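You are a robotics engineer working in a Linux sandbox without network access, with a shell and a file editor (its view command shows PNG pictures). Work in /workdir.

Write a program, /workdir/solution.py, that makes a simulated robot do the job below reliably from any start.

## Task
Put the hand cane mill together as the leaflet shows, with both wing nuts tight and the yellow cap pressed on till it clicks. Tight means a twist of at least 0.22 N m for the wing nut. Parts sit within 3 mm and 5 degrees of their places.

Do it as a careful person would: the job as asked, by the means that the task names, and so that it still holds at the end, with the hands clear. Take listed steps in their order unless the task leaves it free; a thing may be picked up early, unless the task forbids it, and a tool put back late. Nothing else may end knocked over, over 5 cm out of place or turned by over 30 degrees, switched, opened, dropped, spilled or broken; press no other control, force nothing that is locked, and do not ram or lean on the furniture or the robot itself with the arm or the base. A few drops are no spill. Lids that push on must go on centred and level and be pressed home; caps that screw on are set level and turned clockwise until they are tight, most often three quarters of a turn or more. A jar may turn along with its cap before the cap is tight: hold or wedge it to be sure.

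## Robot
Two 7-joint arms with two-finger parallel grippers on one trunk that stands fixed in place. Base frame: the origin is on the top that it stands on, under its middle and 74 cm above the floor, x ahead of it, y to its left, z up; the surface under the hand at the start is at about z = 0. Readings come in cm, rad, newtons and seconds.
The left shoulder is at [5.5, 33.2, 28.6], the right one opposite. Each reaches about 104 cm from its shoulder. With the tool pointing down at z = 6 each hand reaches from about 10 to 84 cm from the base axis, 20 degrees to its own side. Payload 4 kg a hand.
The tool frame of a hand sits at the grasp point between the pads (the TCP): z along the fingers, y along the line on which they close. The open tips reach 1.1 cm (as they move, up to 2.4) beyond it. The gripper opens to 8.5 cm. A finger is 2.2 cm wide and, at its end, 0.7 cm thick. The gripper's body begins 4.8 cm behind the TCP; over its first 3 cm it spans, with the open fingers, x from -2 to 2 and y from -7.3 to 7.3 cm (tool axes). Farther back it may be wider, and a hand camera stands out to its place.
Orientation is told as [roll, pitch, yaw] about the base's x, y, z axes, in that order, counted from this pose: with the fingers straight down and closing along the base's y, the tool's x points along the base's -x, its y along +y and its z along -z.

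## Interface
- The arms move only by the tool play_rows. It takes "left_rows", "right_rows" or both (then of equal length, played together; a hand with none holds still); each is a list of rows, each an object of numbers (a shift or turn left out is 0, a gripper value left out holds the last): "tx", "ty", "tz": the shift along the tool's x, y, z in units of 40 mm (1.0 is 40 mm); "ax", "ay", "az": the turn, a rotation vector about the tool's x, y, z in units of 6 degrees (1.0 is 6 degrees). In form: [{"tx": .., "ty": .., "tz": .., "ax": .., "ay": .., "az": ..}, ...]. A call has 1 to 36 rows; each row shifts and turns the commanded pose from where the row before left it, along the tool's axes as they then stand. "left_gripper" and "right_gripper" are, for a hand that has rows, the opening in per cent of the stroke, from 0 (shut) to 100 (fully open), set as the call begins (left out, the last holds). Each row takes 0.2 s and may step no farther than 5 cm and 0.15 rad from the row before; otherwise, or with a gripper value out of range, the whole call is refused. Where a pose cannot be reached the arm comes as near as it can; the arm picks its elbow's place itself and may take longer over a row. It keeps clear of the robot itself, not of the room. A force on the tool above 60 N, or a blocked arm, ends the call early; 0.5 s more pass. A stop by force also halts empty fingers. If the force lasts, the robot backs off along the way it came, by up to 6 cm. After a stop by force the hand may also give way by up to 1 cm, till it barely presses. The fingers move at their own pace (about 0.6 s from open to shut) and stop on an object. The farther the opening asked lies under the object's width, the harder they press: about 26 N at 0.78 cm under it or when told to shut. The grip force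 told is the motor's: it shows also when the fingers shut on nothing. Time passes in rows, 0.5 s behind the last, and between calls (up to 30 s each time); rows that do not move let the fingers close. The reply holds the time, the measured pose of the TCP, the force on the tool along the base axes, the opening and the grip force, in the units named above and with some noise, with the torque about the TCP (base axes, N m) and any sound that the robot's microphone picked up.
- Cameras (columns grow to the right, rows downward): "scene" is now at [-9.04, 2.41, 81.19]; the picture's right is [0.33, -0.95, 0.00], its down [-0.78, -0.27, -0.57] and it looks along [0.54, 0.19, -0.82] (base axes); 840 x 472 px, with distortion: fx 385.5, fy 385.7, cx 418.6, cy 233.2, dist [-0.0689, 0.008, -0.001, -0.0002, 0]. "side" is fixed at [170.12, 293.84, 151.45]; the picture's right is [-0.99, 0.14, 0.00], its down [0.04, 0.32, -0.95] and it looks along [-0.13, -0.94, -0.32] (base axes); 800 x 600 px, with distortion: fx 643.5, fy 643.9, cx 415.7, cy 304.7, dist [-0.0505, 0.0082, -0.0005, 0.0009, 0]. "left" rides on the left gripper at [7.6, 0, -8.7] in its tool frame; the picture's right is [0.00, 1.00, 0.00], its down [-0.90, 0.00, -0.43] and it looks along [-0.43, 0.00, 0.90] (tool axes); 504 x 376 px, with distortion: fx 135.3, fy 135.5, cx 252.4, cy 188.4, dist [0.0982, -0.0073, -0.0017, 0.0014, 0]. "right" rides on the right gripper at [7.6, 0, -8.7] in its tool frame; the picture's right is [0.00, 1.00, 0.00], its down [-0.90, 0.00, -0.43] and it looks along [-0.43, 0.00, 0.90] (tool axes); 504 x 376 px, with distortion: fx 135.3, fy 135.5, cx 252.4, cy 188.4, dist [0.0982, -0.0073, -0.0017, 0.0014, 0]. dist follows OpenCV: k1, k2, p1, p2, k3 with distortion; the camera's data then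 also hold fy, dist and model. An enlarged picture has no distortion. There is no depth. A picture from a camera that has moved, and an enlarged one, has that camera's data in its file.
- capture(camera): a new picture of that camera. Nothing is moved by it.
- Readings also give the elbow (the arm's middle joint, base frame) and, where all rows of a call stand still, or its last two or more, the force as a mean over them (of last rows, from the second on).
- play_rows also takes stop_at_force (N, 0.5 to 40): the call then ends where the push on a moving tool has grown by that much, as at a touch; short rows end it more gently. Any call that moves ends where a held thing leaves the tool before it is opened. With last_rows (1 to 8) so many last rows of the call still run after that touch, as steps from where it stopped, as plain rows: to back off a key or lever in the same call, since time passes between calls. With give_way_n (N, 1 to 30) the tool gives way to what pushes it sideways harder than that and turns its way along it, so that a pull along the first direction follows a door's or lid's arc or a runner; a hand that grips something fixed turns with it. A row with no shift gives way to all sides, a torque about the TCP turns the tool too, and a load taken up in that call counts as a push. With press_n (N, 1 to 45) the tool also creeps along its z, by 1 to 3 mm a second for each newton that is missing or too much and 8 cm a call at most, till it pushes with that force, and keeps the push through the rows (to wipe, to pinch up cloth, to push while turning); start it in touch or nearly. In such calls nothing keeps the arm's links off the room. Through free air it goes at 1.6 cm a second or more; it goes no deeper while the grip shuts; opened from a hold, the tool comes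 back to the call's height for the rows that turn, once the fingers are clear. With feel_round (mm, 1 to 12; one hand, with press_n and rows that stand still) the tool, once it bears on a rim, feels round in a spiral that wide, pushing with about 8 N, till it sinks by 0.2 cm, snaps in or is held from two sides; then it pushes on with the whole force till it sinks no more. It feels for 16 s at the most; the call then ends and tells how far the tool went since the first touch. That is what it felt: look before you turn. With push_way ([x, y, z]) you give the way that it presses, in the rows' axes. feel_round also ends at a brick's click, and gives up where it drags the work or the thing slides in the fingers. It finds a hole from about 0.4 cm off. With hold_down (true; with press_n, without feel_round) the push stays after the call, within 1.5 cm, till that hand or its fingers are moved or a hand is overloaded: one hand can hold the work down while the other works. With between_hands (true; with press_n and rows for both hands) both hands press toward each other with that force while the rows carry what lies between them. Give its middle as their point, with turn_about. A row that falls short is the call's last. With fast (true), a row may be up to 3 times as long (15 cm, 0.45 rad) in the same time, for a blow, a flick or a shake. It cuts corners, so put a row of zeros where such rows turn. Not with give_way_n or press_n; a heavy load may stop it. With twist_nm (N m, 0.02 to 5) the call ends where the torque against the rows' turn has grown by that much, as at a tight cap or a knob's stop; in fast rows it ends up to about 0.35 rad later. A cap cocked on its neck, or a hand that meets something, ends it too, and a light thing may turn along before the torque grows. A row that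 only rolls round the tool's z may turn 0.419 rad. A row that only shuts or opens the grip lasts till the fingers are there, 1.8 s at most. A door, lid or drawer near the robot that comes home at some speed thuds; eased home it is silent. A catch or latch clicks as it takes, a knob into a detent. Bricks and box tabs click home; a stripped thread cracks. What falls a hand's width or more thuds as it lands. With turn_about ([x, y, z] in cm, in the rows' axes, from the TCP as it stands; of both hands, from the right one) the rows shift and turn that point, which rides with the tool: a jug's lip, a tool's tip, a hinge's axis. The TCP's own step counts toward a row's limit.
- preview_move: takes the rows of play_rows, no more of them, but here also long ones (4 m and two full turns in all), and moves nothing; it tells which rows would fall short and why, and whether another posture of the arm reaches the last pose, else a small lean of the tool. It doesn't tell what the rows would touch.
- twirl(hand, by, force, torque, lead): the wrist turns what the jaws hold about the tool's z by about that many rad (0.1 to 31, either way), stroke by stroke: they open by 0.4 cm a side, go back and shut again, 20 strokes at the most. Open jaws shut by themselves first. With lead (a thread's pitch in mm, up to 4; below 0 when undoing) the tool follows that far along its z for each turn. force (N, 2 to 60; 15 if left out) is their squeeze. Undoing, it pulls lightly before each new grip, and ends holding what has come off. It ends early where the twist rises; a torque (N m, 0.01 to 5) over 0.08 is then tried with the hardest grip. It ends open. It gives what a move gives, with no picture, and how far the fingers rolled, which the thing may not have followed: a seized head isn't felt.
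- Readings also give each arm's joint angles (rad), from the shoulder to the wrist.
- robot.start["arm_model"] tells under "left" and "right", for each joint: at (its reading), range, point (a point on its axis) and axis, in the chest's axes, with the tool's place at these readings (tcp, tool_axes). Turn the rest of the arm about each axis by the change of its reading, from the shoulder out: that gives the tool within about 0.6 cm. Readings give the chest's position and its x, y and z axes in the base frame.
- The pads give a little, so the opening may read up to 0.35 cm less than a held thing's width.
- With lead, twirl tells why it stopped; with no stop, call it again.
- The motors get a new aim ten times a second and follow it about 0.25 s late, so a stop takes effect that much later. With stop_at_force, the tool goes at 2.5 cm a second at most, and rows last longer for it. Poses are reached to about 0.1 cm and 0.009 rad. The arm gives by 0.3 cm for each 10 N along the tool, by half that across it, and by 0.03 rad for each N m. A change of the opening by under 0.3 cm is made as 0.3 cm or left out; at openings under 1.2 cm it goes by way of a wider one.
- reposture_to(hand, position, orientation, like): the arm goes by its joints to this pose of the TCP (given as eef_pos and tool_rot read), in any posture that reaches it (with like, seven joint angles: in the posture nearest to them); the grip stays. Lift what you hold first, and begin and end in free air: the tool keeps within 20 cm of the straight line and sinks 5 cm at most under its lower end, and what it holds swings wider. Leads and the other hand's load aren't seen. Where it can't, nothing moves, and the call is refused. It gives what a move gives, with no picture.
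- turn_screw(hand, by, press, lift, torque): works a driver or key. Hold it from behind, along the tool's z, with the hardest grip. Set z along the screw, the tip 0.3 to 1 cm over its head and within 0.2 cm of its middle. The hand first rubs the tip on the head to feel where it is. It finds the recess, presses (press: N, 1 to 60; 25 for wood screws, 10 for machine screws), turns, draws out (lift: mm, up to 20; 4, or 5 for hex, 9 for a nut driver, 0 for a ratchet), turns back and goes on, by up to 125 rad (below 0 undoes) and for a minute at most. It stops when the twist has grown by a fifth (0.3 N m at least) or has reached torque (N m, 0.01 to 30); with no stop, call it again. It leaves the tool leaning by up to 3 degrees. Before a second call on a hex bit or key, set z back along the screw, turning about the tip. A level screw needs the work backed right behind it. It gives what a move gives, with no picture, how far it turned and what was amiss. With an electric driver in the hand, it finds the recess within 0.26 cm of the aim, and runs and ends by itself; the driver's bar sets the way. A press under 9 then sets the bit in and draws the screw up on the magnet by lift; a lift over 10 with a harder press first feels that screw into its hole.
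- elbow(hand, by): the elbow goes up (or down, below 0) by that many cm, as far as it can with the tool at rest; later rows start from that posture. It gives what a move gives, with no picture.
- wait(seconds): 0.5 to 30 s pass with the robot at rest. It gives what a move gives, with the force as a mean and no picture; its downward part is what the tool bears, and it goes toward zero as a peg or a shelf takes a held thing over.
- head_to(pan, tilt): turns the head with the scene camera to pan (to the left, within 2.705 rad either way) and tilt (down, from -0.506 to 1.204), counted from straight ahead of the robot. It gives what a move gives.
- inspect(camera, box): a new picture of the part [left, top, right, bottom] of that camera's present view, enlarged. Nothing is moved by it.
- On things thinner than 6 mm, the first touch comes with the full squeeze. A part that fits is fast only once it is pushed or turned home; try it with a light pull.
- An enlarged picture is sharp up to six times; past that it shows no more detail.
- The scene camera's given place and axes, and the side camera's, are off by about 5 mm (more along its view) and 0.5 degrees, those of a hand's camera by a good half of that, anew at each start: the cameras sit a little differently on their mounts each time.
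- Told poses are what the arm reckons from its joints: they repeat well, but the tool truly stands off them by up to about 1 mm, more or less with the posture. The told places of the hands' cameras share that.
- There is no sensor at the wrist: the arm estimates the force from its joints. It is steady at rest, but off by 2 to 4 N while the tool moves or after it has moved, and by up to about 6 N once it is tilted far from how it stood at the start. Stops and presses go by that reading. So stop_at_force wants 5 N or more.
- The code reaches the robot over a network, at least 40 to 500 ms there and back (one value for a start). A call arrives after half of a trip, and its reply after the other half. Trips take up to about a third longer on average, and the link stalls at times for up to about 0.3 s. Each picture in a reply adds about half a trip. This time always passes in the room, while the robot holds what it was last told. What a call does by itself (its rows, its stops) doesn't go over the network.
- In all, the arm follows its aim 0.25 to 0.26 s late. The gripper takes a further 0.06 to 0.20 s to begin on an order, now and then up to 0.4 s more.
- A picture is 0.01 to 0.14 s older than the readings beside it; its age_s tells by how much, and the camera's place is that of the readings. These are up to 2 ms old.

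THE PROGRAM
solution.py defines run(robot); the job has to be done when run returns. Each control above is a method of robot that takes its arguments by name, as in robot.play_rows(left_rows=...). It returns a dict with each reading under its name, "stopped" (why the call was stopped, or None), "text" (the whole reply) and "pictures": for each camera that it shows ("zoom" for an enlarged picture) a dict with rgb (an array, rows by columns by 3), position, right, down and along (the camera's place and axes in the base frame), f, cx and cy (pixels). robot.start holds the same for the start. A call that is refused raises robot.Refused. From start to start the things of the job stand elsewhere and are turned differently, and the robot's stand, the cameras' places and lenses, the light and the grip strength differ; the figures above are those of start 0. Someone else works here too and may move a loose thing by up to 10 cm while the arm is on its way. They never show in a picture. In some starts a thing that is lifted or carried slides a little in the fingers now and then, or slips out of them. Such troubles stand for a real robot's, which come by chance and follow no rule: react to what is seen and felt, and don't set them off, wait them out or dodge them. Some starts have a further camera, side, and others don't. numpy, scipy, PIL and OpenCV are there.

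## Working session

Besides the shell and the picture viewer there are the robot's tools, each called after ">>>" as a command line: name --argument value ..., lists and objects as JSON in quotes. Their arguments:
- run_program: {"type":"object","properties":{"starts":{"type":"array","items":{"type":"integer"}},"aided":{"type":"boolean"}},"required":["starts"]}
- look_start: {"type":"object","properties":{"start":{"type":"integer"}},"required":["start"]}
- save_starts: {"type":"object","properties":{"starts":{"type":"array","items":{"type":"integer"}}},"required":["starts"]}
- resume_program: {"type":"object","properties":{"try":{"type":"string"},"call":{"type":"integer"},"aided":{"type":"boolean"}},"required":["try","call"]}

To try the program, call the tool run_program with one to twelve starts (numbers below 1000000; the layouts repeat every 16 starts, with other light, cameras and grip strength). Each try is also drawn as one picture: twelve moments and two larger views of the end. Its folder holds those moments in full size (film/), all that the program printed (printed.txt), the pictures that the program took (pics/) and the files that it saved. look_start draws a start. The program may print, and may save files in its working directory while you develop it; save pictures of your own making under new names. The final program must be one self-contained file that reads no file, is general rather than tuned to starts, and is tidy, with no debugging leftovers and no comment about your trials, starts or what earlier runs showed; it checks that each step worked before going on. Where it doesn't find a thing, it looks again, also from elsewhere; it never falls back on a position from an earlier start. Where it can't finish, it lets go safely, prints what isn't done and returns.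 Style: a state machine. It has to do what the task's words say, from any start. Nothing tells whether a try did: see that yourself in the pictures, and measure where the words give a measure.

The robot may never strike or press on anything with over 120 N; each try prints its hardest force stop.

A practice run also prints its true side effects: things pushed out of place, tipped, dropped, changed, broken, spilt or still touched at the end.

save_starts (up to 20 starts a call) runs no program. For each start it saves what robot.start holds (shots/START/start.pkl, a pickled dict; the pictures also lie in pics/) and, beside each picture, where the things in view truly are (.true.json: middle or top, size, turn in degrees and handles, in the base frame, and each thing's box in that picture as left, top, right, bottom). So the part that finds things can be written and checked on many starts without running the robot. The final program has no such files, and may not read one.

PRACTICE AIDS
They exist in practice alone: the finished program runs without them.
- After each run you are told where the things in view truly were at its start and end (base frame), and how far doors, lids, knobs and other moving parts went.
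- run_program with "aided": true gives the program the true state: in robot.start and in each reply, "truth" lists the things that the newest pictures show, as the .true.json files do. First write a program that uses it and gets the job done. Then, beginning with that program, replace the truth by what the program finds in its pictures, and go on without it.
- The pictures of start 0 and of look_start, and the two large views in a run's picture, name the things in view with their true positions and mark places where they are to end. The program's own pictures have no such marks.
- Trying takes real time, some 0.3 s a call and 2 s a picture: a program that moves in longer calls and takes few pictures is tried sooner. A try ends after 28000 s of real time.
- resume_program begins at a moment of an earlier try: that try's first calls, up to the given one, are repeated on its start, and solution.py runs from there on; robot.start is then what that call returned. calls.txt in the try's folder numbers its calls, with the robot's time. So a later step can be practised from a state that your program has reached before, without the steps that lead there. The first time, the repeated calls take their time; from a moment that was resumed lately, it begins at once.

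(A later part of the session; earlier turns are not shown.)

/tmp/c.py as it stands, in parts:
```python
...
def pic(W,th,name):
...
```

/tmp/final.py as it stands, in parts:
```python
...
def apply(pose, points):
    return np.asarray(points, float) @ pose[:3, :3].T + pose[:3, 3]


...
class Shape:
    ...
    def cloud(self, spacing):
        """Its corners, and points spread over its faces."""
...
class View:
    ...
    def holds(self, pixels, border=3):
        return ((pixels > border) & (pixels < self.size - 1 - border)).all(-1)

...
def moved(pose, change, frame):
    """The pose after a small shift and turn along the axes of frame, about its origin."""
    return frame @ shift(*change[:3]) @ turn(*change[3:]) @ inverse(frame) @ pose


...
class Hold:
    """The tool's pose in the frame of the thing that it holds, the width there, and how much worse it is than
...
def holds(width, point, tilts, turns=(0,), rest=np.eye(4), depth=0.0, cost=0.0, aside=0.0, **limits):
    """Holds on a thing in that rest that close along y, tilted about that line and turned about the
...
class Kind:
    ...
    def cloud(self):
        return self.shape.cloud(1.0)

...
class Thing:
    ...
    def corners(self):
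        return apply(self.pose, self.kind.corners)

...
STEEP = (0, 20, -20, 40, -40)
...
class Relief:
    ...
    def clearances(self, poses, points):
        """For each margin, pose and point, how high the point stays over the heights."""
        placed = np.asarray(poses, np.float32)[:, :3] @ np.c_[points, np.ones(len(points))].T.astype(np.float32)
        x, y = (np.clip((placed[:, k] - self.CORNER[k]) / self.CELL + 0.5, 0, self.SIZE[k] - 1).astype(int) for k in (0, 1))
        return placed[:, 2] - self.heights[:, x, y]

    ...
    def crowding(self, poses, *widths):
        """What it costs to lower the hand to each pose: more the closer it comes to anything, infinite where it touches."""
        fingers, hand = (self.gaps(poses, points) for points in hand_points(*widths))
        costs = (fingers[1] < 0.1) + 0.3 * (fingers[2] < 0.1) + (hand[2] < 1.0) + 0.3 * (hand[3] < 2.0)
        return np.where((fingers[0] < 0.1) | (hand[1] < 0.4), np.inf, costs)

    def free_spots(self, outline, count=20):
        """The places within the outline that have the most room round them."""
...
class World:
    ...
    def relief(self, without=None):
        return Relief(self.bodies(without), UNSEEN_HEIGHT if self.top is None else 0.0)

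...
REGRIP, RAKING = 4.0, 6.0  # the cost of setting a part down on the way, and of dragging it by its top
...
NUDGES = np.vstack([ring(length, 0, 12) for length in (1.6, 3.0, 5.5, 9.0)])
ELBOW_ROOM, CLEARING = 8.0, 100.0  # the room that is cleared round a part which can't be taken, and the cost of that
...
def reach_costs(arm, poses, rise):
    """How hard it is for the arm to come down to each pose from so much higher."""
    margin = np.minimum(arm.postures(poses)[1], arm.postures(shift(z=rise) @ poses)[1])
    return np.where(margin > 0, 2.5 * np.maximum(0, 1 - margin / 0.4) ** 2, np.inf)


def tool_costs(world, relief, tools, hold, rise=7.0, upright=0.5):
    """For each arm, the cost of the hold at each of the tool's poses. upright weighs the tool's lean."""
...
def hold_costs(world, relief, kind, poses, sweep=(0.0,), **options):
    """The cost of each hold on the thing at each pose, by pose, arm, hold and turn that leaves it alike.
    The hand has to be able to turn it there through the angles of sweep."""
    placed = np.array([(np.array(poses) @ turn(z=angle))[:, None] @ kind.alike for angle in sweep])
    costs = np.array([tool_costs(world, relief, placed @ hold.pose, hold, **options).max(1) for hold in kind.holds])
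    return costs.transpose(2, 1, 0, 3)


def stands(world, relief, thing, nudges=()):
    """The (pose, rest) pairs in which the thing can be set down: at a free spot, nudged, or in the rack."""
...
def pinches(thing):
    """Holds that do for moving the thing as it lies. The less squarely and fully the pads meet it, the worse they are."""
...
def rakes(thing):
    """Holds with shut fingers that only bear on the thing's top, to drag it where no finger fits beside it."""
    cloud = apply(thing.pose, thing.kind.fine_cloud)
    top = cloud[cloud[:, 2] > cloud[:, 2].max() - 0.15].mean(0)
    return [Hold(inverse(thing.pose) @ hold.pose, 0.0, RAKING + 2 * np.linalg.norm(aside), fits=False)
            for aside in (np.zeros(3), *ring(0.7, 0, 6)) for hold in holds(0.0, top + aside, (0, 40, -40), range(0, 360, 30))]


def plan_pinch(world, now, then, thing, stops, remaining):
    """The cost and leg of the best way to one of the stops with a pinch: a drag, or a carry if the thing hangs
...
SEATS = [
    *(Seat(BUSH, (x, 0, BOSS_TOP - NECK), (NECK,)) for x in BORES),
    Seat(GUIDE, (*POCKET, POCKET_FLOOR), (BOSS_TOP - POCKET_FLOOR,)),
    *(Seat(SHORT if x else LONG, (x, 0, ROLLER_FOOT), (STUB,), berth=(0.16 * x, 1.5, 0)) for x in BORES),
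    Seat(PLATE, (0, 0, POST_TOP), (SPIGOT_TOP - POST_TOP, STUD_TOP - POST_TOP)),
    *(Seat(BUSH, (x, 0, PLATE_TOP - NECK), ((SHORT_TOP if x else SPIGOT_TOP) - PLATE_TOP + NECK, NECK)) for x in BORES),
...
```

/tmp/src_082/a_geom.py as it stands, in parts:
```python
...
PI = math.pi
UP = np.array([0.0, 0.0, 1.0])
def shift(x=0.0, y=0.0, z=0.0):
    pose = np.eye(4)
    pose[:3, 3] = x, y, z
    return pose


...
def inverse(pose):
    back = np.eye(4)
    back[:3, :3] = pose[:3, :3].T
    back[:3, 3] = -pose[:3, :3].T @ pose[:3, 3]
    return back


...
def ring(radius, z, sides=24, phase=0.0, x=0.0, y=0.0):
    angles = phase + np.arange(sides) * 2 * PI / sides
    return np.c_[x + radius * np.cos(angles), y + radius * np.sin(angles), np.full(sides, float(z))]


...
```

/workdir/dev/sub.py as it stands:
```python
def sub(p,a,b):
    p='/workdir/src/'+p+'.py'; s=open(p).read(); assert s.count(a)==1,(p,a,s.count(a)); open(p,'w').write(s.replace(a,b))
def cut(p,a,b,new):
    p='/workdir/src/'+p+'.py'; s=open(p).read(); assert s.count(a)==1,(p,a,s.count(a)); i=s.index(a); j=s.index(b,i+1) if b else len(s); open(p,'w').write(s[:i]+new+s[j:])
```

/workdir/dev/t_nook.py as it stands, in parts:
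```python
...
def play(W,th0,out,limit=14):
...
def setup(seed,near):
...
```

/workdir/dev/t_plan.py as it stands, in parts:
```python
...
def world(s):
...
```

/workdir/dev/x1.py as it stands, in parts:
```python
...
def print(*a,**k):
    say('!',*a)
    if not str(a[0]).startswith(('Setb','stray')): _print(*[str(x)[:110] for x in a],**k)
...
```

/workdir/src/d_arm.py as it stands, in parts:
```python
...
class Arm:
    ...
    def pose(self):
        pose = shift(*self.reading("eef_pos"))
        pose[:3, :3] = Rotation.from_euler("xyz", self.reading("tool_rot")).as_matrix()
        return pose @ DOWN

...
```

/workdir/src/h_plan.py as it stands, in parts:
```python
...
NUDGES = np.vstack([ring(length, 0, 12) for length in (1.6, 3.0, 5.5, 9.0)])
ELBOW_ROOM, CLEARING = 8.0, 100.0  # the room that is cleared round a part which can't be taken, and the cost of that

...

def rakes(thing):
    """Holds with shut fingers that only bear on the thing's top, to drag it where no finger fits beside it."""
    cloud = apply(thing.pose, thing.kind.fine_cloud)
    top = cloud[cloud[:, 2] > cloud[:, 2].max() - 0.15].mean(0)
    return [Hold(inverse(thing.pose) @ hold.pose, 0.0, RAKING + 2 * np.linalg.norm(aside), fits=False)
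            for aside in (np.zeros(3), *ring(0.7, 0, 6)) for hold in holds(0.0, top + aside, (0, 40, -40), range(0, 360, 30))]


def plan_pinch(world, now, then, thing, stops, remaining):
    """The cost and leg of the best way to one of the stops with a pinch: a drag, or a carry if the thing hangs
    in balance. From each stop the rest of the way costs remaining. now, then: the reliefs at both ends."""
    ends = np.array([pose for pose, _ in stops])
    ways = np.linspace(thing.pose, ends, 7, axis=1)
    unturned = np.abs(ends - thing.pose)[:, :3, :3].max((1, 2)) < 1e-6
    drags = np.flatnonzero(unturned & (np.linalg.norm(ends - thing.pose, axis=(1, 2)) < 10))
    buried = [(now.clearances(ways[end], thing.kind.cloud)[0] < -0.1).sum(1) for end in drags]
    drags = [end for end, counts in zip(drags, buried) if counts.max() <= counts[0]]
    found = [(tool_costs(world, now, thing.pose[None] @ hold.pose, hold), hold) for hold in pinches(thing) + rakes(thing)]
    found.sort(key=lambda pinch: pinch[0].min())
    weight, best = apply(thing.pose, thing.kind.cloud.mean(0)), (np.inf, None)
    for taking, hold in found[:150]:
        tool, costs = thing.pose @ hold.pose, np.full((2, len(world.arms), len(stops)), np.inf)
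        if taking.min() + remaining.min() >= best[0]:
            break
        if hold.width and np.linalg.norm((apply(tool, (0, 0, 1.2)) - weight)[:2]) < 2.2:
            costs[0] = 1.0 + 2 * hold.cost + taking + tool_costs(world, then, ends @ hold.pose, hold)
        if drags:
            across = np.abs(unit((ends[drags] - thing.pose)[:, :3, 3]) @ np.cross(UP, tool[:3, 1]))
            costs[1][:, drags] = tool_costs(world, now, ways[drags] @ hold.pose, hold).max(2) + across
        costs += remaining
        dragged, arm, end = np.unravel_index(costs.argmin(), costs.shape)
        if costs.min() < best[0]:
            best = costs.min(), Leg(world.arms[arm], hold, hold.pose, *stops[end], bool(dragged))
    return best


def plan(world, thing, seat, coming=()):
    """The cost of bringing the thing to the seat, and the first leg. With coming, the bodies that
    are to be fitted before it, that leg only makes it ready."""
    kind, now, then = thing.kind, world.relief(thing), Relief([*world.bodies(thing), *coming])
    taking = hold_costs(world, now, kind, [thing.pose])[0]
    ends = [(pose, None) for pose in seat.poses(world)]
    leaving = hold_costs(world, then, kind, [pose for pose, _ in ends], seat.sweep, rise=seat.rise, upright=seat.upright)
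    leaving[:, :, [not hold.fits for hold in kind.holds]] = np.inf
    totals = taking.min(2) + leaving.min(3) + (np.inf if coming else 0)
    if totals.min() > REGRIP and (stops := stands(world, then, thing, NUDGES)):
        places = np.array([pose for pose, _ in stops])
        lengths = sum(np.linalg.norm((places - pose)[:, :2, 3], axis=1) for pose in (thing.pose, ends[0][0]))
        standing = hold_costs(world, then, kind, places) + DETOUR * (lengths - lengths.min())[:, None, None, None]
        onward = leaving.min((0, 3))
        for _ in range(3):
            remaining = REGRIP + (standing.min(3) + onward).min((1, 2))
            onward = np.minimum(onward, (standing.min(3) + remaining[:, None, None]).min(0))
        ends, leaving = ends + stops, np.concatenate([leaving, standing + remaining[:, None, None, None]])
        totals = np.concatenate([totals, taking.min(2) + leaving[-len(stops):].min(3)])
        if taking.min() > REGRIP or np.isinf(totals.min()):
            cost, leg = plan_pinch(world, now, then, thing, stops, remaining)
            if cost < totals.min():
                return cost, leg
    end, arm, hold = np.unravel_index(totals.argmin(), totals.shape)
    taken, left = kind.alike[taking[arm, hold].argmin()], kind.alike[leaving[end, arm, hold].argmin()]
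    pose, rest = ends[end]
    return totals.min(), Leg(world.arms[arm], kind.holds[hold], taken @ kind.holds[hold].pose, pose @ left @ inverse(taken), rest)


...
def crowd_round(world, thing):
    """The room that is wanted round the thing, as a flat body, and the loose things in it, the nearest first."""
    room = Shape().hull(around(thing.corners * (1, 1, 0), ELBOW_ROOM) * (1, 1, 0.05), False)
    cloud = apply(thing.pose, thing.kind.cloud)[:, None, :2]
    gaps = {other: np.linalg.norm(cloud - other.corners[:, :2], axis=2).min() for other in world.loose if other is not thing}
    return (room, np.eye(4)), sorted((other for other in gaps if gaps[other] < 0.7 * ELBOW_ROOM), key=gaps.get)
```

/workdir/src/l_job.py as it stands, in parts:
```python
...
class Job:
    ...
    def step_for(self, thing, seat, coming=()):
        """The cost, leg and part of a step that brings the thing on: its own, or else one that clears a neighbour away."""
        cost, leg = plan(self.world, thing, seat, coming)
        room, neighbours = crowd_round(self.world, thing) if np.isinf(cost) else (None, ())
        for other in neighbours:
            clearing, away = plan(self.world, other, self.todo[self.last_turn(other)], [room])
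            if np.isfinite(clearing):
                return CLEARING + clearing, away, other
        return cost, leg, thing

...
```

View /tmp/m.png

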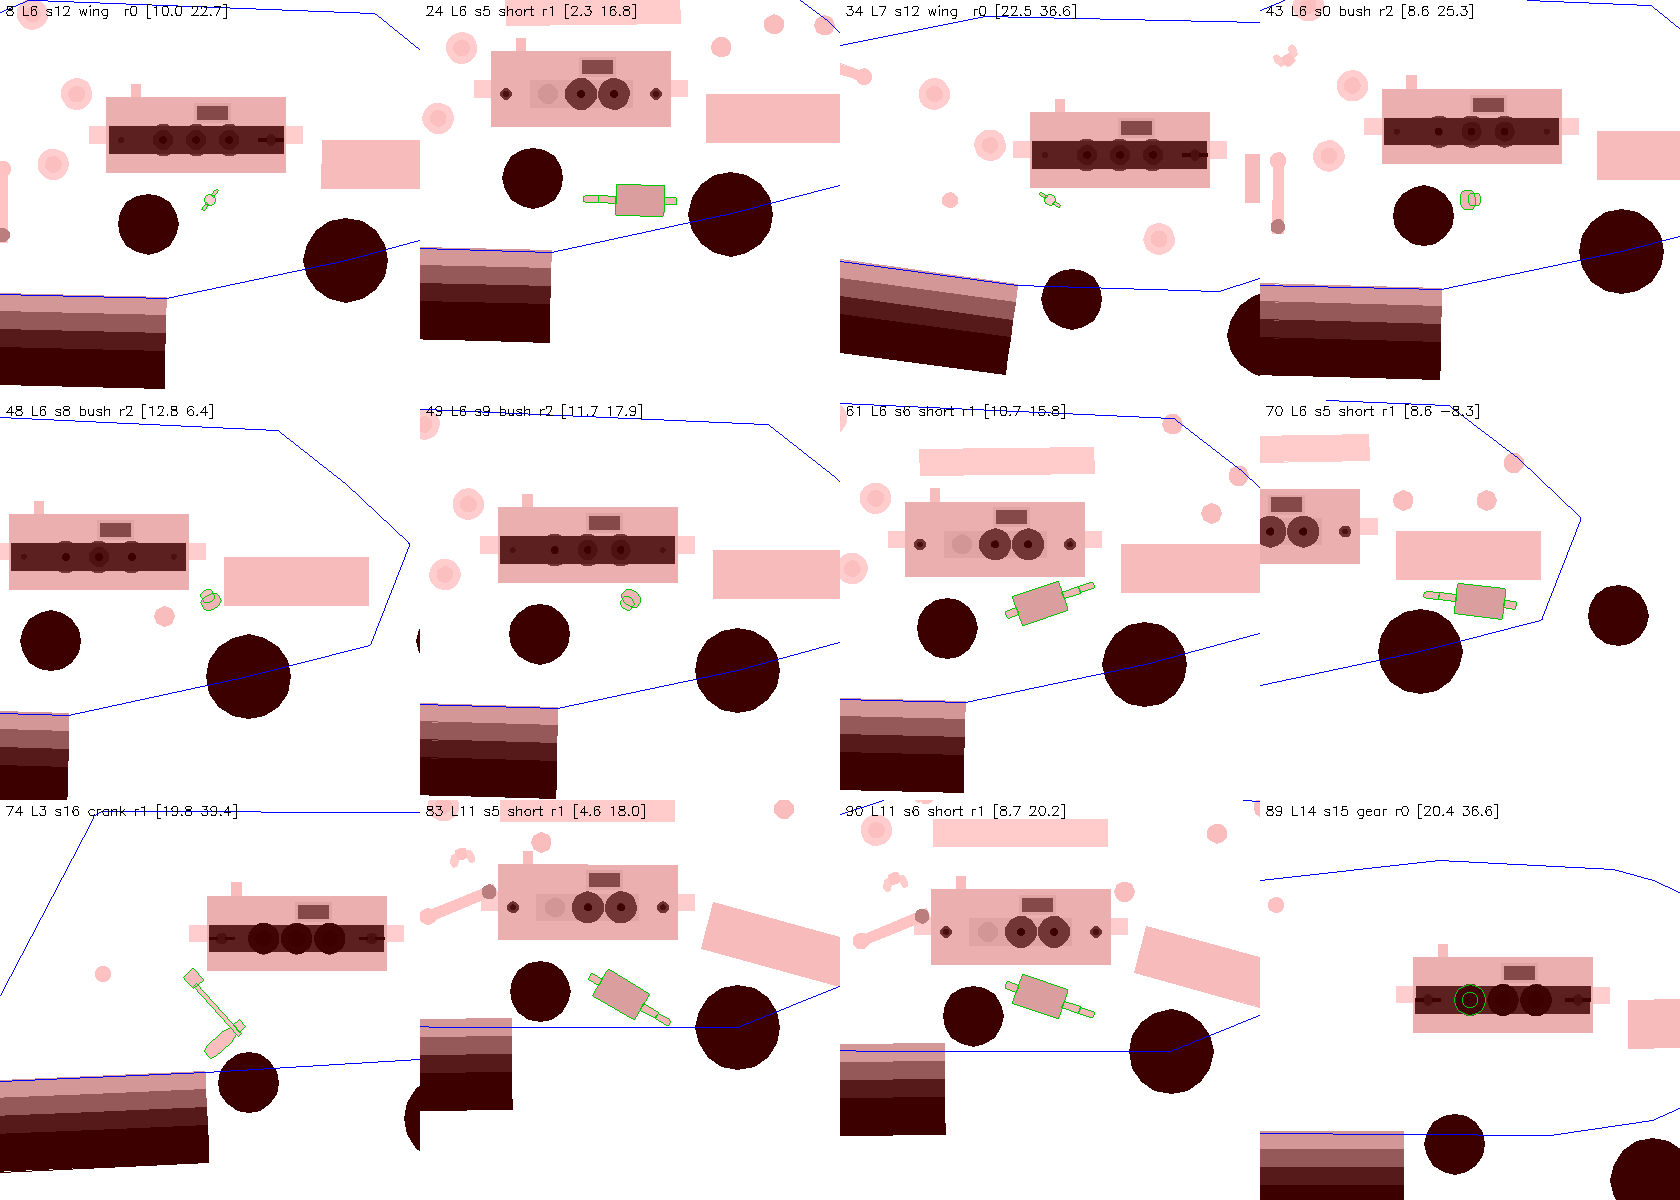

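```bash
cd /workdir && cat > /tmp/d.py <<'EOF'
exec(open('/workdir/dev/t_nook.py').read())
for seed in [8,24,34,43,48,49,61,70,74,83,90]:
    W,th,name=setup(seed,True)
    now=W.relief(th); cloud=apply(th.pose,th.kind.fine_cloud); top=cloud[cloud[:,2]>cloud[:,2].max()-0.15].mean(0); line=[]
    for tl in (0,20,-20,30,-30,40,-40,55,-55,68):
        H=holds(0.0,top,(tl,),range(0,360,10)); T=np.array([h.pose for h in H])
        reach=np.array([np.isfinite(reach_costs(a,T,7)) for a in W.arms]); ok=np.isfinite(now.crowding(T,0.0,0.0))
        line.append(f'{tl}:{reach[0].sum()},{reach[1].sum()}/{ok.sum()}/{(reach.any(0)&ok).sum()}')
    print(seed,name,' '.join(line),flush=True)
EOF
python3 /tmp/d.py; grep -c . /tmp/n2.txt; grep "FAIL\|NOWAY\|STRAIN" /tmp/n2.txt; tail -2 /tmp/p_new.txt; grep -n "def hand_shape" -A16 src/c_shapes.py
```

```text
8 L6 s12 wing  r0 [10.0 22.7] 0:0,0/0/0 20:0,0/0/0 -20:0,4/1/0 30:0,0/0/0 -30:7,6/0/0 40:0,8/1/0 -40:10,8/1/0 55:0,6/2/0 -55:13,9/2/0 68:0,5/2/0
24 L6 s5 short r1 [2.3 16.8] 0:0,0/25/0 20:2,0/15/1 -20:2,0/15/1 30:0,7/16/6 -30:5,7/16/6 40:0,10/15/7 -40:6,10/10/1 55:0,6/5/2 -55:8,9/4/1 68:0,4/5/0
34 L7 s12 wing  r0 [22.5 36.6] 0:0,0/0/0 20:0,10/2/0 -20:13,8/2/0 30:0,8/4/0 -30:17,8/4/0 40:0,6/5/0 -40:20,6/5/1 55:0,6/3/0 -55:23,6/3/2 68:0,5/0/0
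43 L6 s0 bush r2 [8.6 25.3] 0:0,0/0/0 20:0,0/0/0 -20:0,0/9/0 30:0,0/0/0 -30:0,2/3/1 40:0,0/6/0 -40:8,5/3/3 55:0,4/5/1 -55:13,6/1/0 68:0,4/3/0
48 L6 s8 bush r2 [12.8 6.4] 0:32,0/6/5 20:8,11/1/0 -20:13,13/1/1 30:5,11/3/2 -30:13,15/3/3 40:0,9/3/0 -40:13,14/3/3 55:0,7/4/0 -55:14,13/1/1 68:0,5/5/0
49 L6 s9 bush r2 [11.7 17.9] 0:0,0/0/0 20:0,13/4/0 -20:9,13/4/0 30:0,12/4/0 -30:10,12/4/0 40:0,11/4/0 -40:11,12/4/0 55:0,7/4/0 -55:13,10/4/0 68:0,5/3/0
61 L6 s6 short r1 [10.7 15.8] 0:0,0/29/0 20:0,13/7/3 -20:7,13/5/1 30:0,10/5/0 -30:9,10/5/0 40:0,10/6/0 -40:11,11/6/1 55:0,7/5/0 -55:12,10/5/1 68:0,5/5/0
70 L6 s5 short r1 [8.6 -8.3] 0:0,32/0/0 20:10,6/3/3 -20:10,8/9/6 30:13,3/9/8 -30:13,10/9/8 40:10,0/11/9 -40:14,10/11/10 55:8,0/11/7 -55:12,11/8/6 68:5,0/10/5
74 L3 s16 crank r1 [19.8 39.4] 0:0,0/7/0 20:0,7/11/0 -20:16,5/11/4 30:0,8/12/0 -30:19,6/12/7 40:0,5/12/0 -40:21,5/12/8 55:0,5/10/0 -55:23,5/6/6 68:0,5/9/0
83 L11 s5 short r1 [4.6 18.0] 0:0,0/27/0 20:0,2/15/2 -20:2,2/12/3 30:0,6/14/6 -30:4,6/8/2 40:0,6/12/6 -40:7,7/8/2 55:0,5/8/0 -55:10,7/8/2 68:0,3/8/0
90 L11 s6 short r1 [8.7 20.2] 0:0,0/0/0 20:0,0/5/0 -20:0,4/4/1 30:0,0/1/0 -30:7,6/1/0 40:0,8/2/0 -40:10,8/2/0 55:0,6/3/0 -55:12,8/3/0 68:0,5/4/0
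28
208 L14 s17 cap r2 [21.3 32.3] FAIL at 17 [21.3 32.3 1.2] r2 2s
209 L11 s5 short r1 [8.5 18.6] FAIL at 6 [8.5 18.6 2.6] r1 6s
227 L6 s8 bush r1 [12.3 12.9] FAIL at 10 [12.3 12.9 1.0] r1 10s
14 2s plat r2.9(20>20); wing l10.0(47>66r0); wing l13.6(20>20r1); wing l9.4(47>66r0); gear l2.8(40>40)
15 5s plat r2.9(20>20); bush r7.5(0>0r0); wing l12.9(20>20r1); wing l8.7(47>66r0); wing l14.0(20>20r1); wing l9.7(47>66r0); gear l3.2(40>40)
141:def hand_shape(width):
142-    """The gripper behind its fingers, its camera and the wrist, in the tool frame."""
143-    tip, half = tip_reach(width), width / 2
144-    span = 6.5 + 0.1 * width
145-    links = ((half + 2.5, tip - 4.0), (half + 3.1, tip - 4.8), (span, -4.8), (span, -9.0), (half + 0.1, -9.0), (half + 0.1, tip - 4.0))
146-    shape = palm_shape().lathe([(3.8, -8.8), (4.7, -17), (4.7, -25), (6.5, -36)], 12)
147-    for side in (-1, 1):
148-        shape.hull([(x, side * y, z) for x in (-1.95, 1.95) for y, z in links])
149-    return shape.box((-5.4, 9.8), (-2, 2), (-12.4, -8.7)).box((0, 7.9), (-4.5, 4.5), (-18, -15))
```

```bash
cd /workdir && grep -c . /tmp/n2.txt; grep "FAIL\|NOWAY\|STRAIN" /tmp/n2.txt; rm -rf /tmp/src_083; cp -r src /tmp/src_083; python3 - <<'EOF'
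exec(open('/workdir/dev/sub.py').read())
sub('h_plan','''def rakes(thing):
    """Holds with shut fingers that only bear on the thing's top, to drag it where no finger fits beside it."""
    cloud = apply(thing.pose, thing.kind.fine_cloud)
    top = cloud[cloud[:, 2] > cloud[:, 2].max() - 0.15].mean(0)
    return [Hold(inverse(thing.pose) @ hold.pose, 0.0, RAKING + 2 * np.linalg.norm(aside), fits=False)
            for aside in (np.zeros(3), *ring(0.7, 0, 6)) for hold in holds(0.0, top + aside, (0, 40, -40), range(0, 360, 30))]
''','''def rakes(world, relief, thing):
    """Holds with shut fingers that only bear on the thing's top, to drag it where no finger fits beside it."""
    cloud = apply(thing.pose, thing.kind.fine_cloud)
    top = cloud[cloud[:, 2] > cloud[:, 2].max() - 0.15].mean(0)
    found = []
    for hold, sideways in itertools.product(holds(0.0, top, (*STEEP, 55, -55), roll=1.0), (0.0, -0.35, 0.35, -0.7, 0.7)):
        leaning = moved(hold.pose, (0, 0, 0, sideways, 0, 0), shift(*top + UP))
        tools = np.array([shift(*aside) @ moved(leaning, (0, 0, 0, 0, 0, yaw), shift(*top))
                          for aside in RAKE_SPOTS for yaw in np.arange(24) * PI / 12])
        costs = RAKING + 2 * abs(sideways) + 2 * np.linalg.norm(RAKE_SPOTS, axis=1).repeat(24)
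        usable = np.isfinite(tool_costs(world, relief, tools, hold)).any(0)
        found += [Hold(inverse(thing.pose) @ tool, 0.0, cost, roll=1.0, fits=False) for tool, cost in zip(tools[usable], costs[usable])]
    return found
''')
sub('h_plan','''pinches(thing) + rakes(thing)]''','''pinches(thing) + rakes(world, now, thing)]''')
sub('h_plan','''ELBOW_ROOM, CLEARING''','''RAKE_SPOTS = np.array([np.zeros(3), *ring(0.7, 0, 6)])  # about the middle of a part's top
ELBOW_ROOM, CLEARING''')
EOF
grep -n "def moved" -A8 src/a_geom.py; timeout 500 python3 dev/t_nook.py "[8,24,34,43,48,49,61,70,74,83,90]" near
```

```text
33
208 L14 s17 cap r2 [21.3 32.3] FAIL at 17 [21.3 32.3 1.2] r2 2s
209 L11 s5 short r1 [8.5 18.6] FAIL at 6 [8.5 18.6 2.6] r1 6s
227 L6 s8 bush r1 [12.3 12.9] FAIL at 10 [12.3 12.9 1.0] r1 10s
8 L6 s12 wing  r0 [10.0 22.7] FAIL at 12 [10.0 22.7 1.2] r0 4s
24 L6 s5 short r1 [2.3 16.8] 5l0 FAIL at 6 [2.3 16.8 2.6] r1 15s
34 L7 s12 wing  r0 [22.5 36.6] 12lD0 12l0 12l 7s
43 L6 s0 bush r2 [8.6 25.3] FAIL at 10 [8.6 25.3 1.5] r2 43s
48 L6 s8 bush r2 [12.8 6.4] FAIL at 9 [10.1 14.0 1.5] r0 31s
49 L6 s9 bush r2 [11.7 17.9] FAIL at 10 [11.7 17.9 1.5] r2 7s
61 L6 s6 short r1 [10.7 15.8] FAIL at 6 [10.7 15.8 2.6] r1 4s
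70 L6 s5 short r1 [8.6 -8.3] FAIL at 6 [8.6 -8.3 2.6] r1 11s
74 L3 s16 crank r1 [19.8 39.4] FAIL at 16 [19.8 39.4 1.3] r1 6s
83 L11 s5 short r1 [4.6 18.0] FAIL at 6 [4.6 18.0 2.6] r1 14s
90 L11 s6 short r1 [8.7 20.2] FAIL at 6 [8.7 20.2 2.6] r1 2s
```

```bash
cd /workdir && python3 - <<'EOF'
exec(open('/workdir/dev/sub.py').read())
sub('h_plan','''            cost, leg = plan_pinch(world, now, then, thing, stops, remaining)
''','''            cost, leg = plan_pinch(world, now, then, thing, stops, np.minimum(remaining, hopes(thing, places, np.isfinite(remaining))))
''')
sub('h_plan','''def plan(world, thing, seat, coming=()):''','''def hopes(thing, places, good):
    """What it costs to go on from each of the places, for those that at least lie nearer to a good one than the thing does."""
    spots = np.array([thing.pose, *places])[:, :2, 3]
    ways = np.linalg.norm(spots[:, None] - spots[1:][good], axis=2).min(1, initial=np.inf)
    return np.where(ways[1:] < ways[0] - 1.0, LONG_SHOT + 2 * ways[1:], np.inf)


def plan(world, thing, seat, coming=()):''')
sub('h_plan','''ELBOW_ROOM, CLEARING''','''LONG_SHOT = 200.0  # the cost of a move after which the part still can't be taken
ELBOW_ROOM, CLEARING''')
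sub('l_job','''if np.isinf(cost) else (None, ())''','''if cost > LONG_SHOT else (None, ())''')
sub('l_job','''            if np.isfinite(clearing):''','''            if clearing < LONG_SHOT:''')
EOF
timeout 500 python3 dev/t_nook.py "[8,24,34,43,48,49,61,70,74,83,90]" near;  timeout 100 python3 dev/t_nook.py "[208,209,227]"; grep -c . /tmp/n2.txt; grep "FAIL\|NOWAY\|STRAIN" /tmp/n2.txt
```

```text
8 L6 s12 wing  r0 [10.0 22.7] 12lD0 FAIL at 12 [10.0 17.2 1.2] r0 6s
24 L6 s5 short r1 [2.3 16.8] 5l0 5lD1 FAIL at 6 [-2.2 24.6 2.6] r1 13s
34 L7 s12 wing  r0 [22.5 36.6] 12lD0 12l0 12l 7s
43 L6 s0 bush r2 [8.6 25.3] 0lD2 0l2 10l 11s
48 L6 s8 bush r2 [12.8 6.4] 8lD0 8lD2 8r2 8l 11s
49 L6 s9 bush r2 [11.7 17.9] FAIL at 10 [11.7 17.9 1.5] r2 6s
61 L6 s6 short r1 [10.7 15.8] 6lD1 6l1 6l0 6l 7s
70 L6 s5 short r1 [8.6 -8.3] FAIL at 6 [8.6 -8.3 2.6] r1 10s
74 L3 s16 crank r1 [19.8 39.4] 16lD1 16lD1 16l0 16l 9s
83 L11 s5 short r1 [4.6 18.0] 5rD1 FAIL at 6 [3.2 17.2 2.6] r1 15s
90 L11 s6 short r1 [8.7 20.2] 6lD1 6rD1 FAIL at 6 [3.1 16.0 2.6] r1 7s
208 L14 s17 cap r2 [21.3 32.3] 17lD2 17l2 17l0 17l 5s
209 L11 s5 short r1 [8.5 18.6] 5rD1 5lD1 5l0 5l0 5l0 5l0 5l0 5l0 5l0 5l0 FAIL at 6 [9.9 12.3 2.6] r1 32s
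227 L6 s8 bush r1 [12.3 12.9] 8lD1 8lD1 10r1 10r3 10l 11s
103
208 L14 s17 cap r2 [21.3 32.3] FAIL at 17 [21.3 32.3 1.2] r2 2s
209 L11 s5 short r1 [8.5 18.6] FAIL at 6 [8.5 18.6 2.6] r1 6s
227 L6 s8 bush r1 [12.3 12.9] FAIL at 10 [12.3 12.9 1.0] r1 10s
265 L11 s5 short r1 [10.3 8.9] 5l0 5l0 5l0 5l0 5l0 5l0 5l0 5l0 5l0 5l0 FAIL at 6 [10.3 8.9 2.6] r1 13s
275 L3 s16 crank r2 [25.8 45.5] FAIL at 16 [25.8 45.5 1.3] r2 4s
286 L11 s5 short r1 [4.9 15.9] FAIL at 6 [4.9 15.9 2.6] r1 6s
```

```bash
cd /workdir && python3 - <<'EOF'
exec(open('/workdir/dev/sub.py').read())
sub('h_plan','''RAKING + 2 * abs(sideways)''','''RAKING + 6 * abs(sideways)''')
sub('h_plan','''    gaps = {other: np.linalg.norm(cloud - other.corners[:, :2], axis=2).min() for other in world.loose if other is not thing}
''','''    on_table = [other for other in world.loose if other is not thing and other.corners[:, 2].min() < 1.0]
    gaps = {other: np.linalg.norm(cloud - other.corners[:, :2], axis=2).min() for other in on_table}
''')
EOF
grep -n "RACK_TOP\b.*=\|STUB.*=" src/c_shapes.py; (timeout 560 python3 dev/t_plan.py 0 1 2 3 4 5 6 7 8 9 10 11 12 13 14 15 > /tmp/p_new2.txt 2>&1 &) ; timeout 540 python3 dev/t_nook.py "[209,265,275,286,*range(303,400)]" > /tmp/n3.txt;  head -4 /tmp/n3.txt; grep -c . /tmp/n3.txt; grep "FAIL\|NOWAY\|STRAIN" /tmp/n3.txt; diff <(cut -d' ' -f1,3- /tmp/p_new.txt) <(cut -d' ' -f1,3- /tmp/p_new2.txt)
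```

```text
13:STUB, SHORT_HEX, LONG_HEX = 2.0, 15.4, 17.8  # where a roller's body begins and its hexagon ends
15:RACK_TOP, RACK_HOLES = 2.7, (-8.5, 0.0, 8.5)
101:        shape.outline(ring(0.73, RACK_TOP, x=x), UP)
209 L11 s5 short r1 [8.5 18.6] 5rD1 5rD1 5l0 5l0 5l0 5l0 5l0 5l0 5l0 5l0 FAIL at 6 [9.9 12.3 2.6] r1 46s
265 L11 s5 short r1 [10.3 8.9] 5rD1 5lD1 FAIL at 6 [3.2 15.2 2.6] r1 26s
275 L3 s16 crank r2 [25.8 45.5] FAIL at 16 [25.8 45.5 1.3] r2 13s
286 L11 s5 short r1 [4.9 15.9] 5lD1 5l1 6l0 6l 9s
95
209 L11 s5 short r1 [8.5 18.6] 5rD1 5rD1 5l0 5l0 5l0 5l0 5l0 5l0 5l0 5l0 FAIL at 6 [9.9 12.3 2.6] r1 46s
265 L11 s5 short r1 [10.3 8.9] 5rD1 5lD1 FAIL at 6 [3.2 15.2 2.6] r1 26s
275 L3 s16 crank r2 [25.8 45.5] FAIL at 16 [25.8 45.5 1.3] r2 13s
327 L6 s11 wing  r2 [.81 23.5] 11lD2 FAIL at 12 [3.6 18.8 1.2] r2 22s
```

```bash
cd /workdir && python3 - <<'EOF'
exec(open('/workdir/dev/sub.py').read())
sub('h_plan','''other.corners[:, 2].min() < 1.0]''','''other.corners[:, 2].min() < 0.4]''')
EOF
cat > /tmp/c2.py <<'EOF'
exec(open('/tmp/c.py').read().split('for seed in')[0])
for seed,near in [(275,0),(209,0),(70,1),(49,1)]:
    W,th,name=setup(seed,near); out=[]; play(W,th,out)
    now=W.relief(th)
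    a=hold_costs(W,now,th.kind,[th.pose])
    P=[tool_costs(W,now,th.pose[None]@h.pose,h).min() for h in pinches(th)]
    print(seed,name,' '.join(out),'holds',a.min((0,3)),'pinches',np.isfinite(P).sum(),len(P),'rakes',len(rakes(W,now,th)),flush=True)
    st=stands(W,now,th,NUDGES); print(len(st),[ (fmt(p[:2,3]),r) for p,r in st if r==0][:20])
    pic(W,th,f'{seed} {name}')
cv2.imwrite('/tmp/m.png',np.hstack(ims))
EOF
python3 /tmp/c2.py
```

```text
275 L3 s16 crank r2 [25.8 45.5] FAIL at 16 [25.8 45.5 1.3] r2 holds [[inf inf inf inf inf inf inf inf inf inf inf inf inf]
 [inf inf inf inf inf inf inf inf inf inf inf inf inf]] pinches 36 467 rakes 2103
233 [('[37.9 53.6]', 0), ('[39.2 50.4]', 0), ('[42.4 49.1]', 0), ('[45.6 50.4]', 0), ('[46.9 53.6]', 0), ('[45.6 56.8]', 0), ('[42.4 58.1]', 0), ('[39.2 56.8]', 0), ('[38.9 -14.2]', 0), ('[40.2 -17.4]', 0), ('[43.4 -18.7]', 0), ('[46.6 -17.4]', 0), ('[47.9 -14.2]', 0), ('[46.6 -11.0]', 0), ('[43.4 -9.7]', 0), ('[40.2 -11.0]', 0), ('[38.9 -3.0]', 0), ('[40.2 -6.2]', 0), ('[43.4 -7.5]', 0), ('[46.6 -6.2]', 0)]
209 L11 s5 short r1 [8.5 18.6] 5rD1 5rD1 5rD1 5r1 6r0 6l holds [[2.216 1.13  0.805   inf   inf   inf   inf]
 [2.237 2.112 2.044   inf   inf   inf   inf]] pinches 35 814 rakes 2493
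53 [('[11.6 -14.7]', 0), ('[13.9 -6.5]', 0), ('[16.1 1.7]', 0)]
70 L6 s5 short r1 [8.6 -8.3] FAIL at 6 [8.6 -8.3 2.6] r1 holds [[inf inf inf inf inf inf inf]
 [inf inf inf inf inf inf inf]] pinches 0 475 rakes 1425
56 [('[16.0 -16.5]', 0), ('[16.0 -8.0]', 0), ('[16.0 .49]', 0)]
49 L6 s9 bush r2 [11.7 17.9] FAIL at 10 [11.7 17.9 1.5] r2 holds [[inf inf inf inf inf inf inf inf inf inf inf inf inf inf inf inf inf inf inf inf inf inf]
 [inf inf inf inf inf inf inf inf inf inf inf inf inf inf inf inf inf inf inf inf inf inf]] pinches 0 907 rakes 1
326 [('[33.6 -2.0]', 0), ('[17.8 71.0]', 0), ('[3.6 17.4]', 0), ('[6.8 69.0]', 0), ('[36.8 26.4]', 0), ('[36.2 8.8]', 0), ('[3.4 46.8]', 0), ('[37.6 39.0]', 0), ('[28.8 -12.0]', 0), ('[24.2 62.0]', 0), ('[35.2 63.2]', 0), ('[6.4 -11.0]', 0), ('[-2.2 26.8]', 0), ('[23.2 51.0]', 0), ('[9.0 7.8]', 0), ('[-.80 60.8]', 0), ('[34.2 49.6]', 0)]
```

View /tmp/m.png

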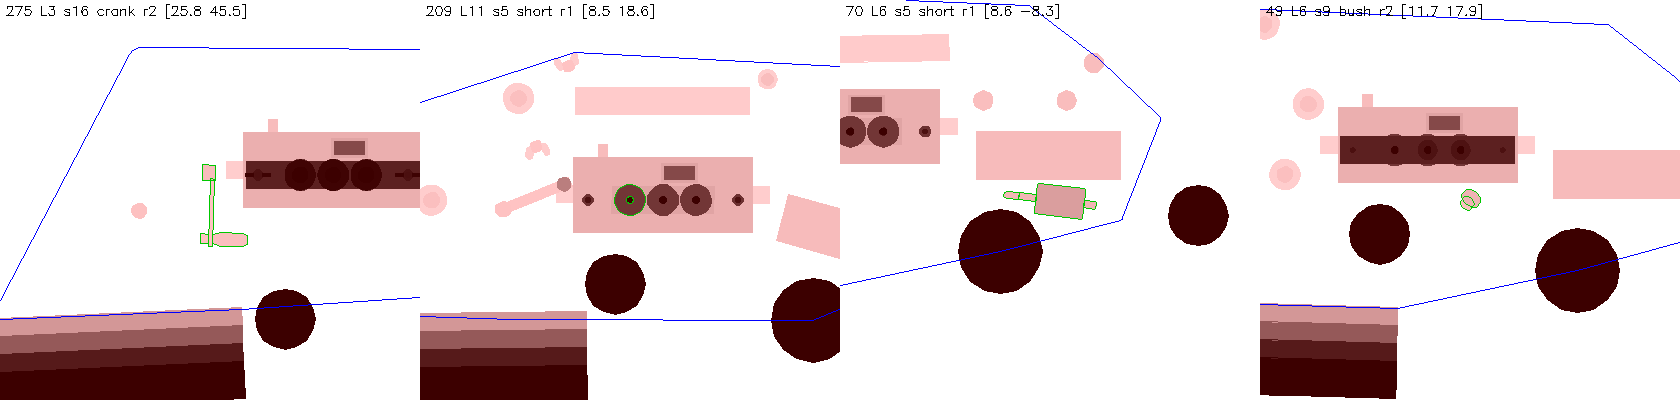

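```bash
cd /workdir; cat > /tmp/e.py <<'EOF'
exec(open('/workdir/dev/t_nook.py').read())
_pp=plan_pinch
def plan_pinch(world,now,then,thing,stops,remaining):
    print('remaining finite',np.isfinite(remaining).sum(),len(remaining),[(fmt(p[:2,3]-thing.pose[:2,3]),r,round(c,1)) for (p,r),c in zip(stops,remaining) if np.isfinite(c)][:30])
    return _pp(world,now,then,thing,stops,remaining)
for seed,near in [(275,0),(70,1)]:
    W,th,name=setup(seed,near); print(name); seat=[s for s in SEATS if s not in W.seated][0]
    print(plan(W,th,seat))
    R=W.relief(th); print([fmt(s) for s in R.free_spots(W.top)])
    st=stands(W,R,th,NUDGES); C=hold_costs(W,R,th.kind,[p for p,_ in st]).min(3)
    for r in range(len(th.kind.rests)):
        m=[k for k,(p,q) in enumerate(st) if q==r]; print(r,len(m),np.isfinite(C[m]).sum(0).tolist())
EOF
python3 /tmp/e.py
```

```text
L3 s16 crank r2 [25.8 45.5]
remaining finite 178 233 [('[7.5 6.8]', 0, np.float64(5.6)), ('[8.9 3.6]', 0, np.float64(5.6)), ('[12.0 2.3]', 0, np.float64(5.5)), ('[15.2 3.6]', 0, np.float64(5.3)), ('[16.5 6.8]', 0, np.float64(5.5)), ('[15.2 10.0]', 0, np.float64(5.8)), ('[12.0 11.3]', 0, np.float64(5.3)), ('[8.9 10.0]', 0, np.float64(5.4)), ('[7.5 8.2]', 1, np.float64(12.4)), ('[14.2 2.7]', 1, np.float64(13.7)), ('[16.5 5.4]', 1, np.float64(12.4)), ('[16.2 9.0]', 1, np.float64(13.5)), ('[13.4 11.3]', 1, np.float64(20.2)), ('[9.8 11.0]', 1, np.float64(19.3)), ('[13.4 2.3]', 2, np.float64(19.0)), ('[16.2 4.6]', 2, np.float64(20.2)), ('[16.5 8.2]', 2, np.float64(20.8)), ('[14.2 11.0]', 2, np.float64(12.5)), ('[10.6 11.3]', 2, np.float64(13.0)), ('[8.5 -61.0]', 0, np.float64(5.2)), ('[9.9 -64.2]', 0, np.float64(5.3)), ('[13.0 -65.5]', 0, np.float64(5.3)), ('[16.2 -64.2]', 0, np.float64(5.9)), ('[17.5 -61.0]', 0, np.float64(5.2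)), ('[16.2 -57.8]', 0, np.float64(5.2)), ('[13.0 -56.5]', 0, np.float64(5.2)), ('[9.9 -57.8]', 0, np.float64(5.2)), ('[11.6 -65.5]', 1, np.float64(14.3)), ('[15.2 -65.1]', 1, np.float64(12.5)), ('[17.5 -62.4]', 1, np.float64(12.7))]
(np.float64(inf), <__main__.Leg object at 0x7fc3e3fe6120>)
['[42.4 53.6]', '[43.4 -14.2]', '[43.4 -3.0]', '[18.0 68.6]', '[17.8 47.4]', '[14.4 20.4]', '[34.2 61.0]', '[45.8 43.0]', '[14.6 9.4]', '[45.8 7.8]', '[45.8 19.0]', '[46.2 30.0]', '[30.4 50.6]', '[14.8 58.0]', '[14.6 -2.6]', '[17.6 35.6]', '[16.0 -14.4]', '[35.4 -21.8]']
0 93 [[53, 42, 56, 45, 56, 23, 21, 42, 43, 0, 0, 0, 0], [24, 19, 26, 22, 22, 14, 11, 15, 19, 0, 0, 0, 0]]
1 59 [[0, 0, 0, 0, 0, 23, 0, 0, 14, 34, 37, 0, 0], [0, 0, 0, 0, 0, 5, 0, 0, 5, 18, 21, 0, 0]]
2 81 [[0, 0, 0, 0, 0, 0, 19, 11, 0, 0, 0, 31, 31], [0, 0, 0, 0, 0, 0, 10, 8, 0, 0, 0, 21, 16]]
L6 s5 short r1 [8.6 -8.3]
remaining finite 39 52 [('[2.4 87.0]', 1, np.float64(10.7)), ('[4.7 81.5]', 1, np.float64(16.6)), ('[10.1 79.3]', 1, np.float64(18.0)), ('[15.6 81.5]', 1, np.float64(10.9)), ('[17.8 87.0]', 1, np.float64(10.9)), ('[15.6 92.4]', 1, np.float64(16.5)), ('[10.1 94.7]', 1, np.float64(16.5)), ('[4.7 92.4]', 1, np.float64(11.4)), ('[21.7 7.9]', 1, np.float64(10.0)), ('[27.1 5.7]', 1, np.float64(11.4)), ('[32.6 7.9]', 1, np.float64(10.2)), ('[34.8 13.4]', 1, np.float64(11.1)), ('[32.6 18.8]', 1, np.float64(10.2)), ('[27.1 21.1]', 1, np.float64(11.4)), ('[-8.6 85.0]', 1, np.float64(10.8)), ('[-6.3 79.5]', 1, np.float64(12.3)), ('[4.6 79.5]', 1, np.float64(12.1)), ('[6.8 85.0]', 1, np.float64(10.7)), ('[4.6 90.4]', 1, np.float64(17.1)), ('[-.88 92.7]', 1, np.float64(17.1)), ('[-6.3 90.4]', 1, np.float64(13.2)), ('[-6.7 43.5]', 1, np.float64(211.8)), ('[-12.1 41.2]', 1, np.float64(12.8)), ('[8.8 78.0]', 1, np.float64(11.6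)), ('[11.1 72.5]', 1, np.float64(211.8)), ('[16.5 70.3]', 1, np.float64(17.5)), ('[22.0 72.5]', 1, np.float64(10.9)), ('[24.2 78.0]', 1, np.float64(12.2)), ('[22.0 83.4]', 1, np.float64(17.3)), ('[16.5 85.7]', 1, np.float64(17.4))]
(np.float64(inf), <__main__.Leg object at 0x7fc3fd168b90>)
['[17.8 71.0]', '[34.8 -2.6]', '[6.8 69.0]', '[3.4 46.8]', '[1.0 19.8]', '[24.2 62.0]', '[39.0 43.4]', '[35.2 63.2]', '[6.4 -11.0]', '[25.2 -18.8]', '[25.2 2.8]', '[23.2 51.0]', '[9.0 7.6]', '[-.80 60.8]']
0 3 [[3, 3, 3, 3, 3, 3, 0], [3, 3, 3, 3, 3, 3, 0]]
1 49 [[0, 0, 0, 10, 16, 19, 30], [0, 0, 0, 2, 2, 4, 6]]
```

```bash
cd /workdir && cat > /tmp/e.py <<'EOF'
exec(open('/workdir/dev/t_nook.py').read())
def plan_pinch(world,now,then,thing,stops,remaining):
    ends = np.array([pose for pose, _ in stops])
    ways = np.linspace(thing.pose, ends, 7, axis=1)
    unturned = np.abs(ends - thing.pose)[:, :3, :3].max((1, 2)) < 1e-6
    drags = np.flatnonzero(unturned & (np.linalg.norm(ends - thing.pose, axis=(1, 2)) < 10))
    print('drags',[(fmt((ends[d]-thing.pose)[:2,3]),round(float(remaining[d]),1)) for d in drags])
    buried = [(now.clearances(ways[end], thing.kind.cloud)[0] < -0.1).sum(1) for end in drags]
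    drags = [end for end, counts in zip(drags, buried) if counts.max() <= counts[0]]
    print(len(drags))
    found = [(tool_costs(world, now, thing.pose[None] @ hold.pose, hold), hold) for hold in pinches(thing) + rakes(world,now,thing)]
    found.sort(key=lambda pinch: pinch[0].min())
    for k in range(0,len(found),60):
        t,h=found[k]
        if drags: print(k,t.ravel().round(1),h.width,np.isfinite(tool_costs(world, now, ways[drags] @ h.pose, h).max(2)+remaining[drags]).sum(1))
    return np.inf,None
for seed,near in [(275,0),(70,1)]:
    W,th,name=setup(seed,near); print(name); seat=[s for s in SEATS if s not in W.seated][0]
    plan(W,th,seat)
EOF
python3 /tmp/e.py | cut -c1-1500 | head -40
```

```text
L3 s16 crank r2 [25.8 45.5]
drags [('[1.6 .00]', inf), ('[1.4 .80]', inf), ('[.80 1.4]', inf), ('[.00 1.6]', inf), ('[-.80 1.4]', inf), ('[-1.4 .80]', inf), ('[-1.6 .00]', inf), ('[3.0 .00]', inf), ('[2.6 1.5]', inf), ('[1.5 2.6]', inf), ('[.00 3.0]', inf), ('[-1.5 2.6]', inf), ('[-2.6 1.5]', inf), ('[-3.0 .00]', inf), ('[4.8 2.8]', inf), ('[2.8 4.8]', inf), ('[.00 5.5]', inf), ('[-2.8 4.8]', inf), ('[-4.8 2.8]', inf), ('[-5.5 .00]', inf), ('[-4.8 -2.8]', inf), ('[7.8 4.5]', inf), ('[.00 9.0]', inf), ('[-4.5 7.8]', inf), ('[-7.8 4.5]', inf)]
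25
0 [0.8 inf] 2.4 [0 0]
60 [7.5 inf] 0.0 [0 0]
120 [7.6 inf] 0.0 [0 0]
180 [8.2 inf] 0.0 [0 0]
240 [8.5 inf] 0.0 [0 0]
300 [9.2 inf] 0.0 [0 0]
360 [9.6 inf] 0.0 [0 0]
420 [9.7 inf] 0.0 [0 0]
480 [9.8 inf] 0.0 [0 0]
540 [9.8 inf] 0.0 [0 0]
600 [9.9 inf] 0.0 [0 0]
660 [10.1  inf] 0.0 [0 0]
720 [10.2  inf] 0.0 [0 0]
780 [10.3  inf] 0.0 [0 0]
840 [10.4  inf] 0.0 [0 0]
900 [10.6  inf] 0.0 [0 0]
960 [10.7  inf] 0.0 [0 0]
1020 [10.9  inf] 0.0 [0 0]
1080 [11.1  inf] 0.0 [0 0]
1140 [11.4  inf] 0.0 [0 0]
1200 [11.8  inf] 0.0 [0 0]
1260 [11.8  inf] 0.0 [0 0]
1320 [11.9  inf] 0.0 [0 0]
1380 [11.9  inf] 0.0 [0 0]
1440 [11.9  inf] 0.0 [0 0]
1500 [12. inf] 0.0 [0 0]
1560 [12.1  inf] 0.0 [0 0]
1620 [12.1  inf] 0.0 [0 0]
1680 [12.2  inf] 0.0 [0 0]
1740 [12.3  inf] 0.0 [0 0]
1800 [12.5  inf] 0.0 [0 0]
1860 [12.8  inf] 0.0 [0 0]
1920 [13.1  inf] 0.0 [0 0]
1980 [13.3  inf] 0.0 [0 0]
2040 [13.5  inf] 0.0 [0 0]
2100 [14. inf] 0.0 [0 0]
2160 [inf inf] 2.8 [0 0]
```

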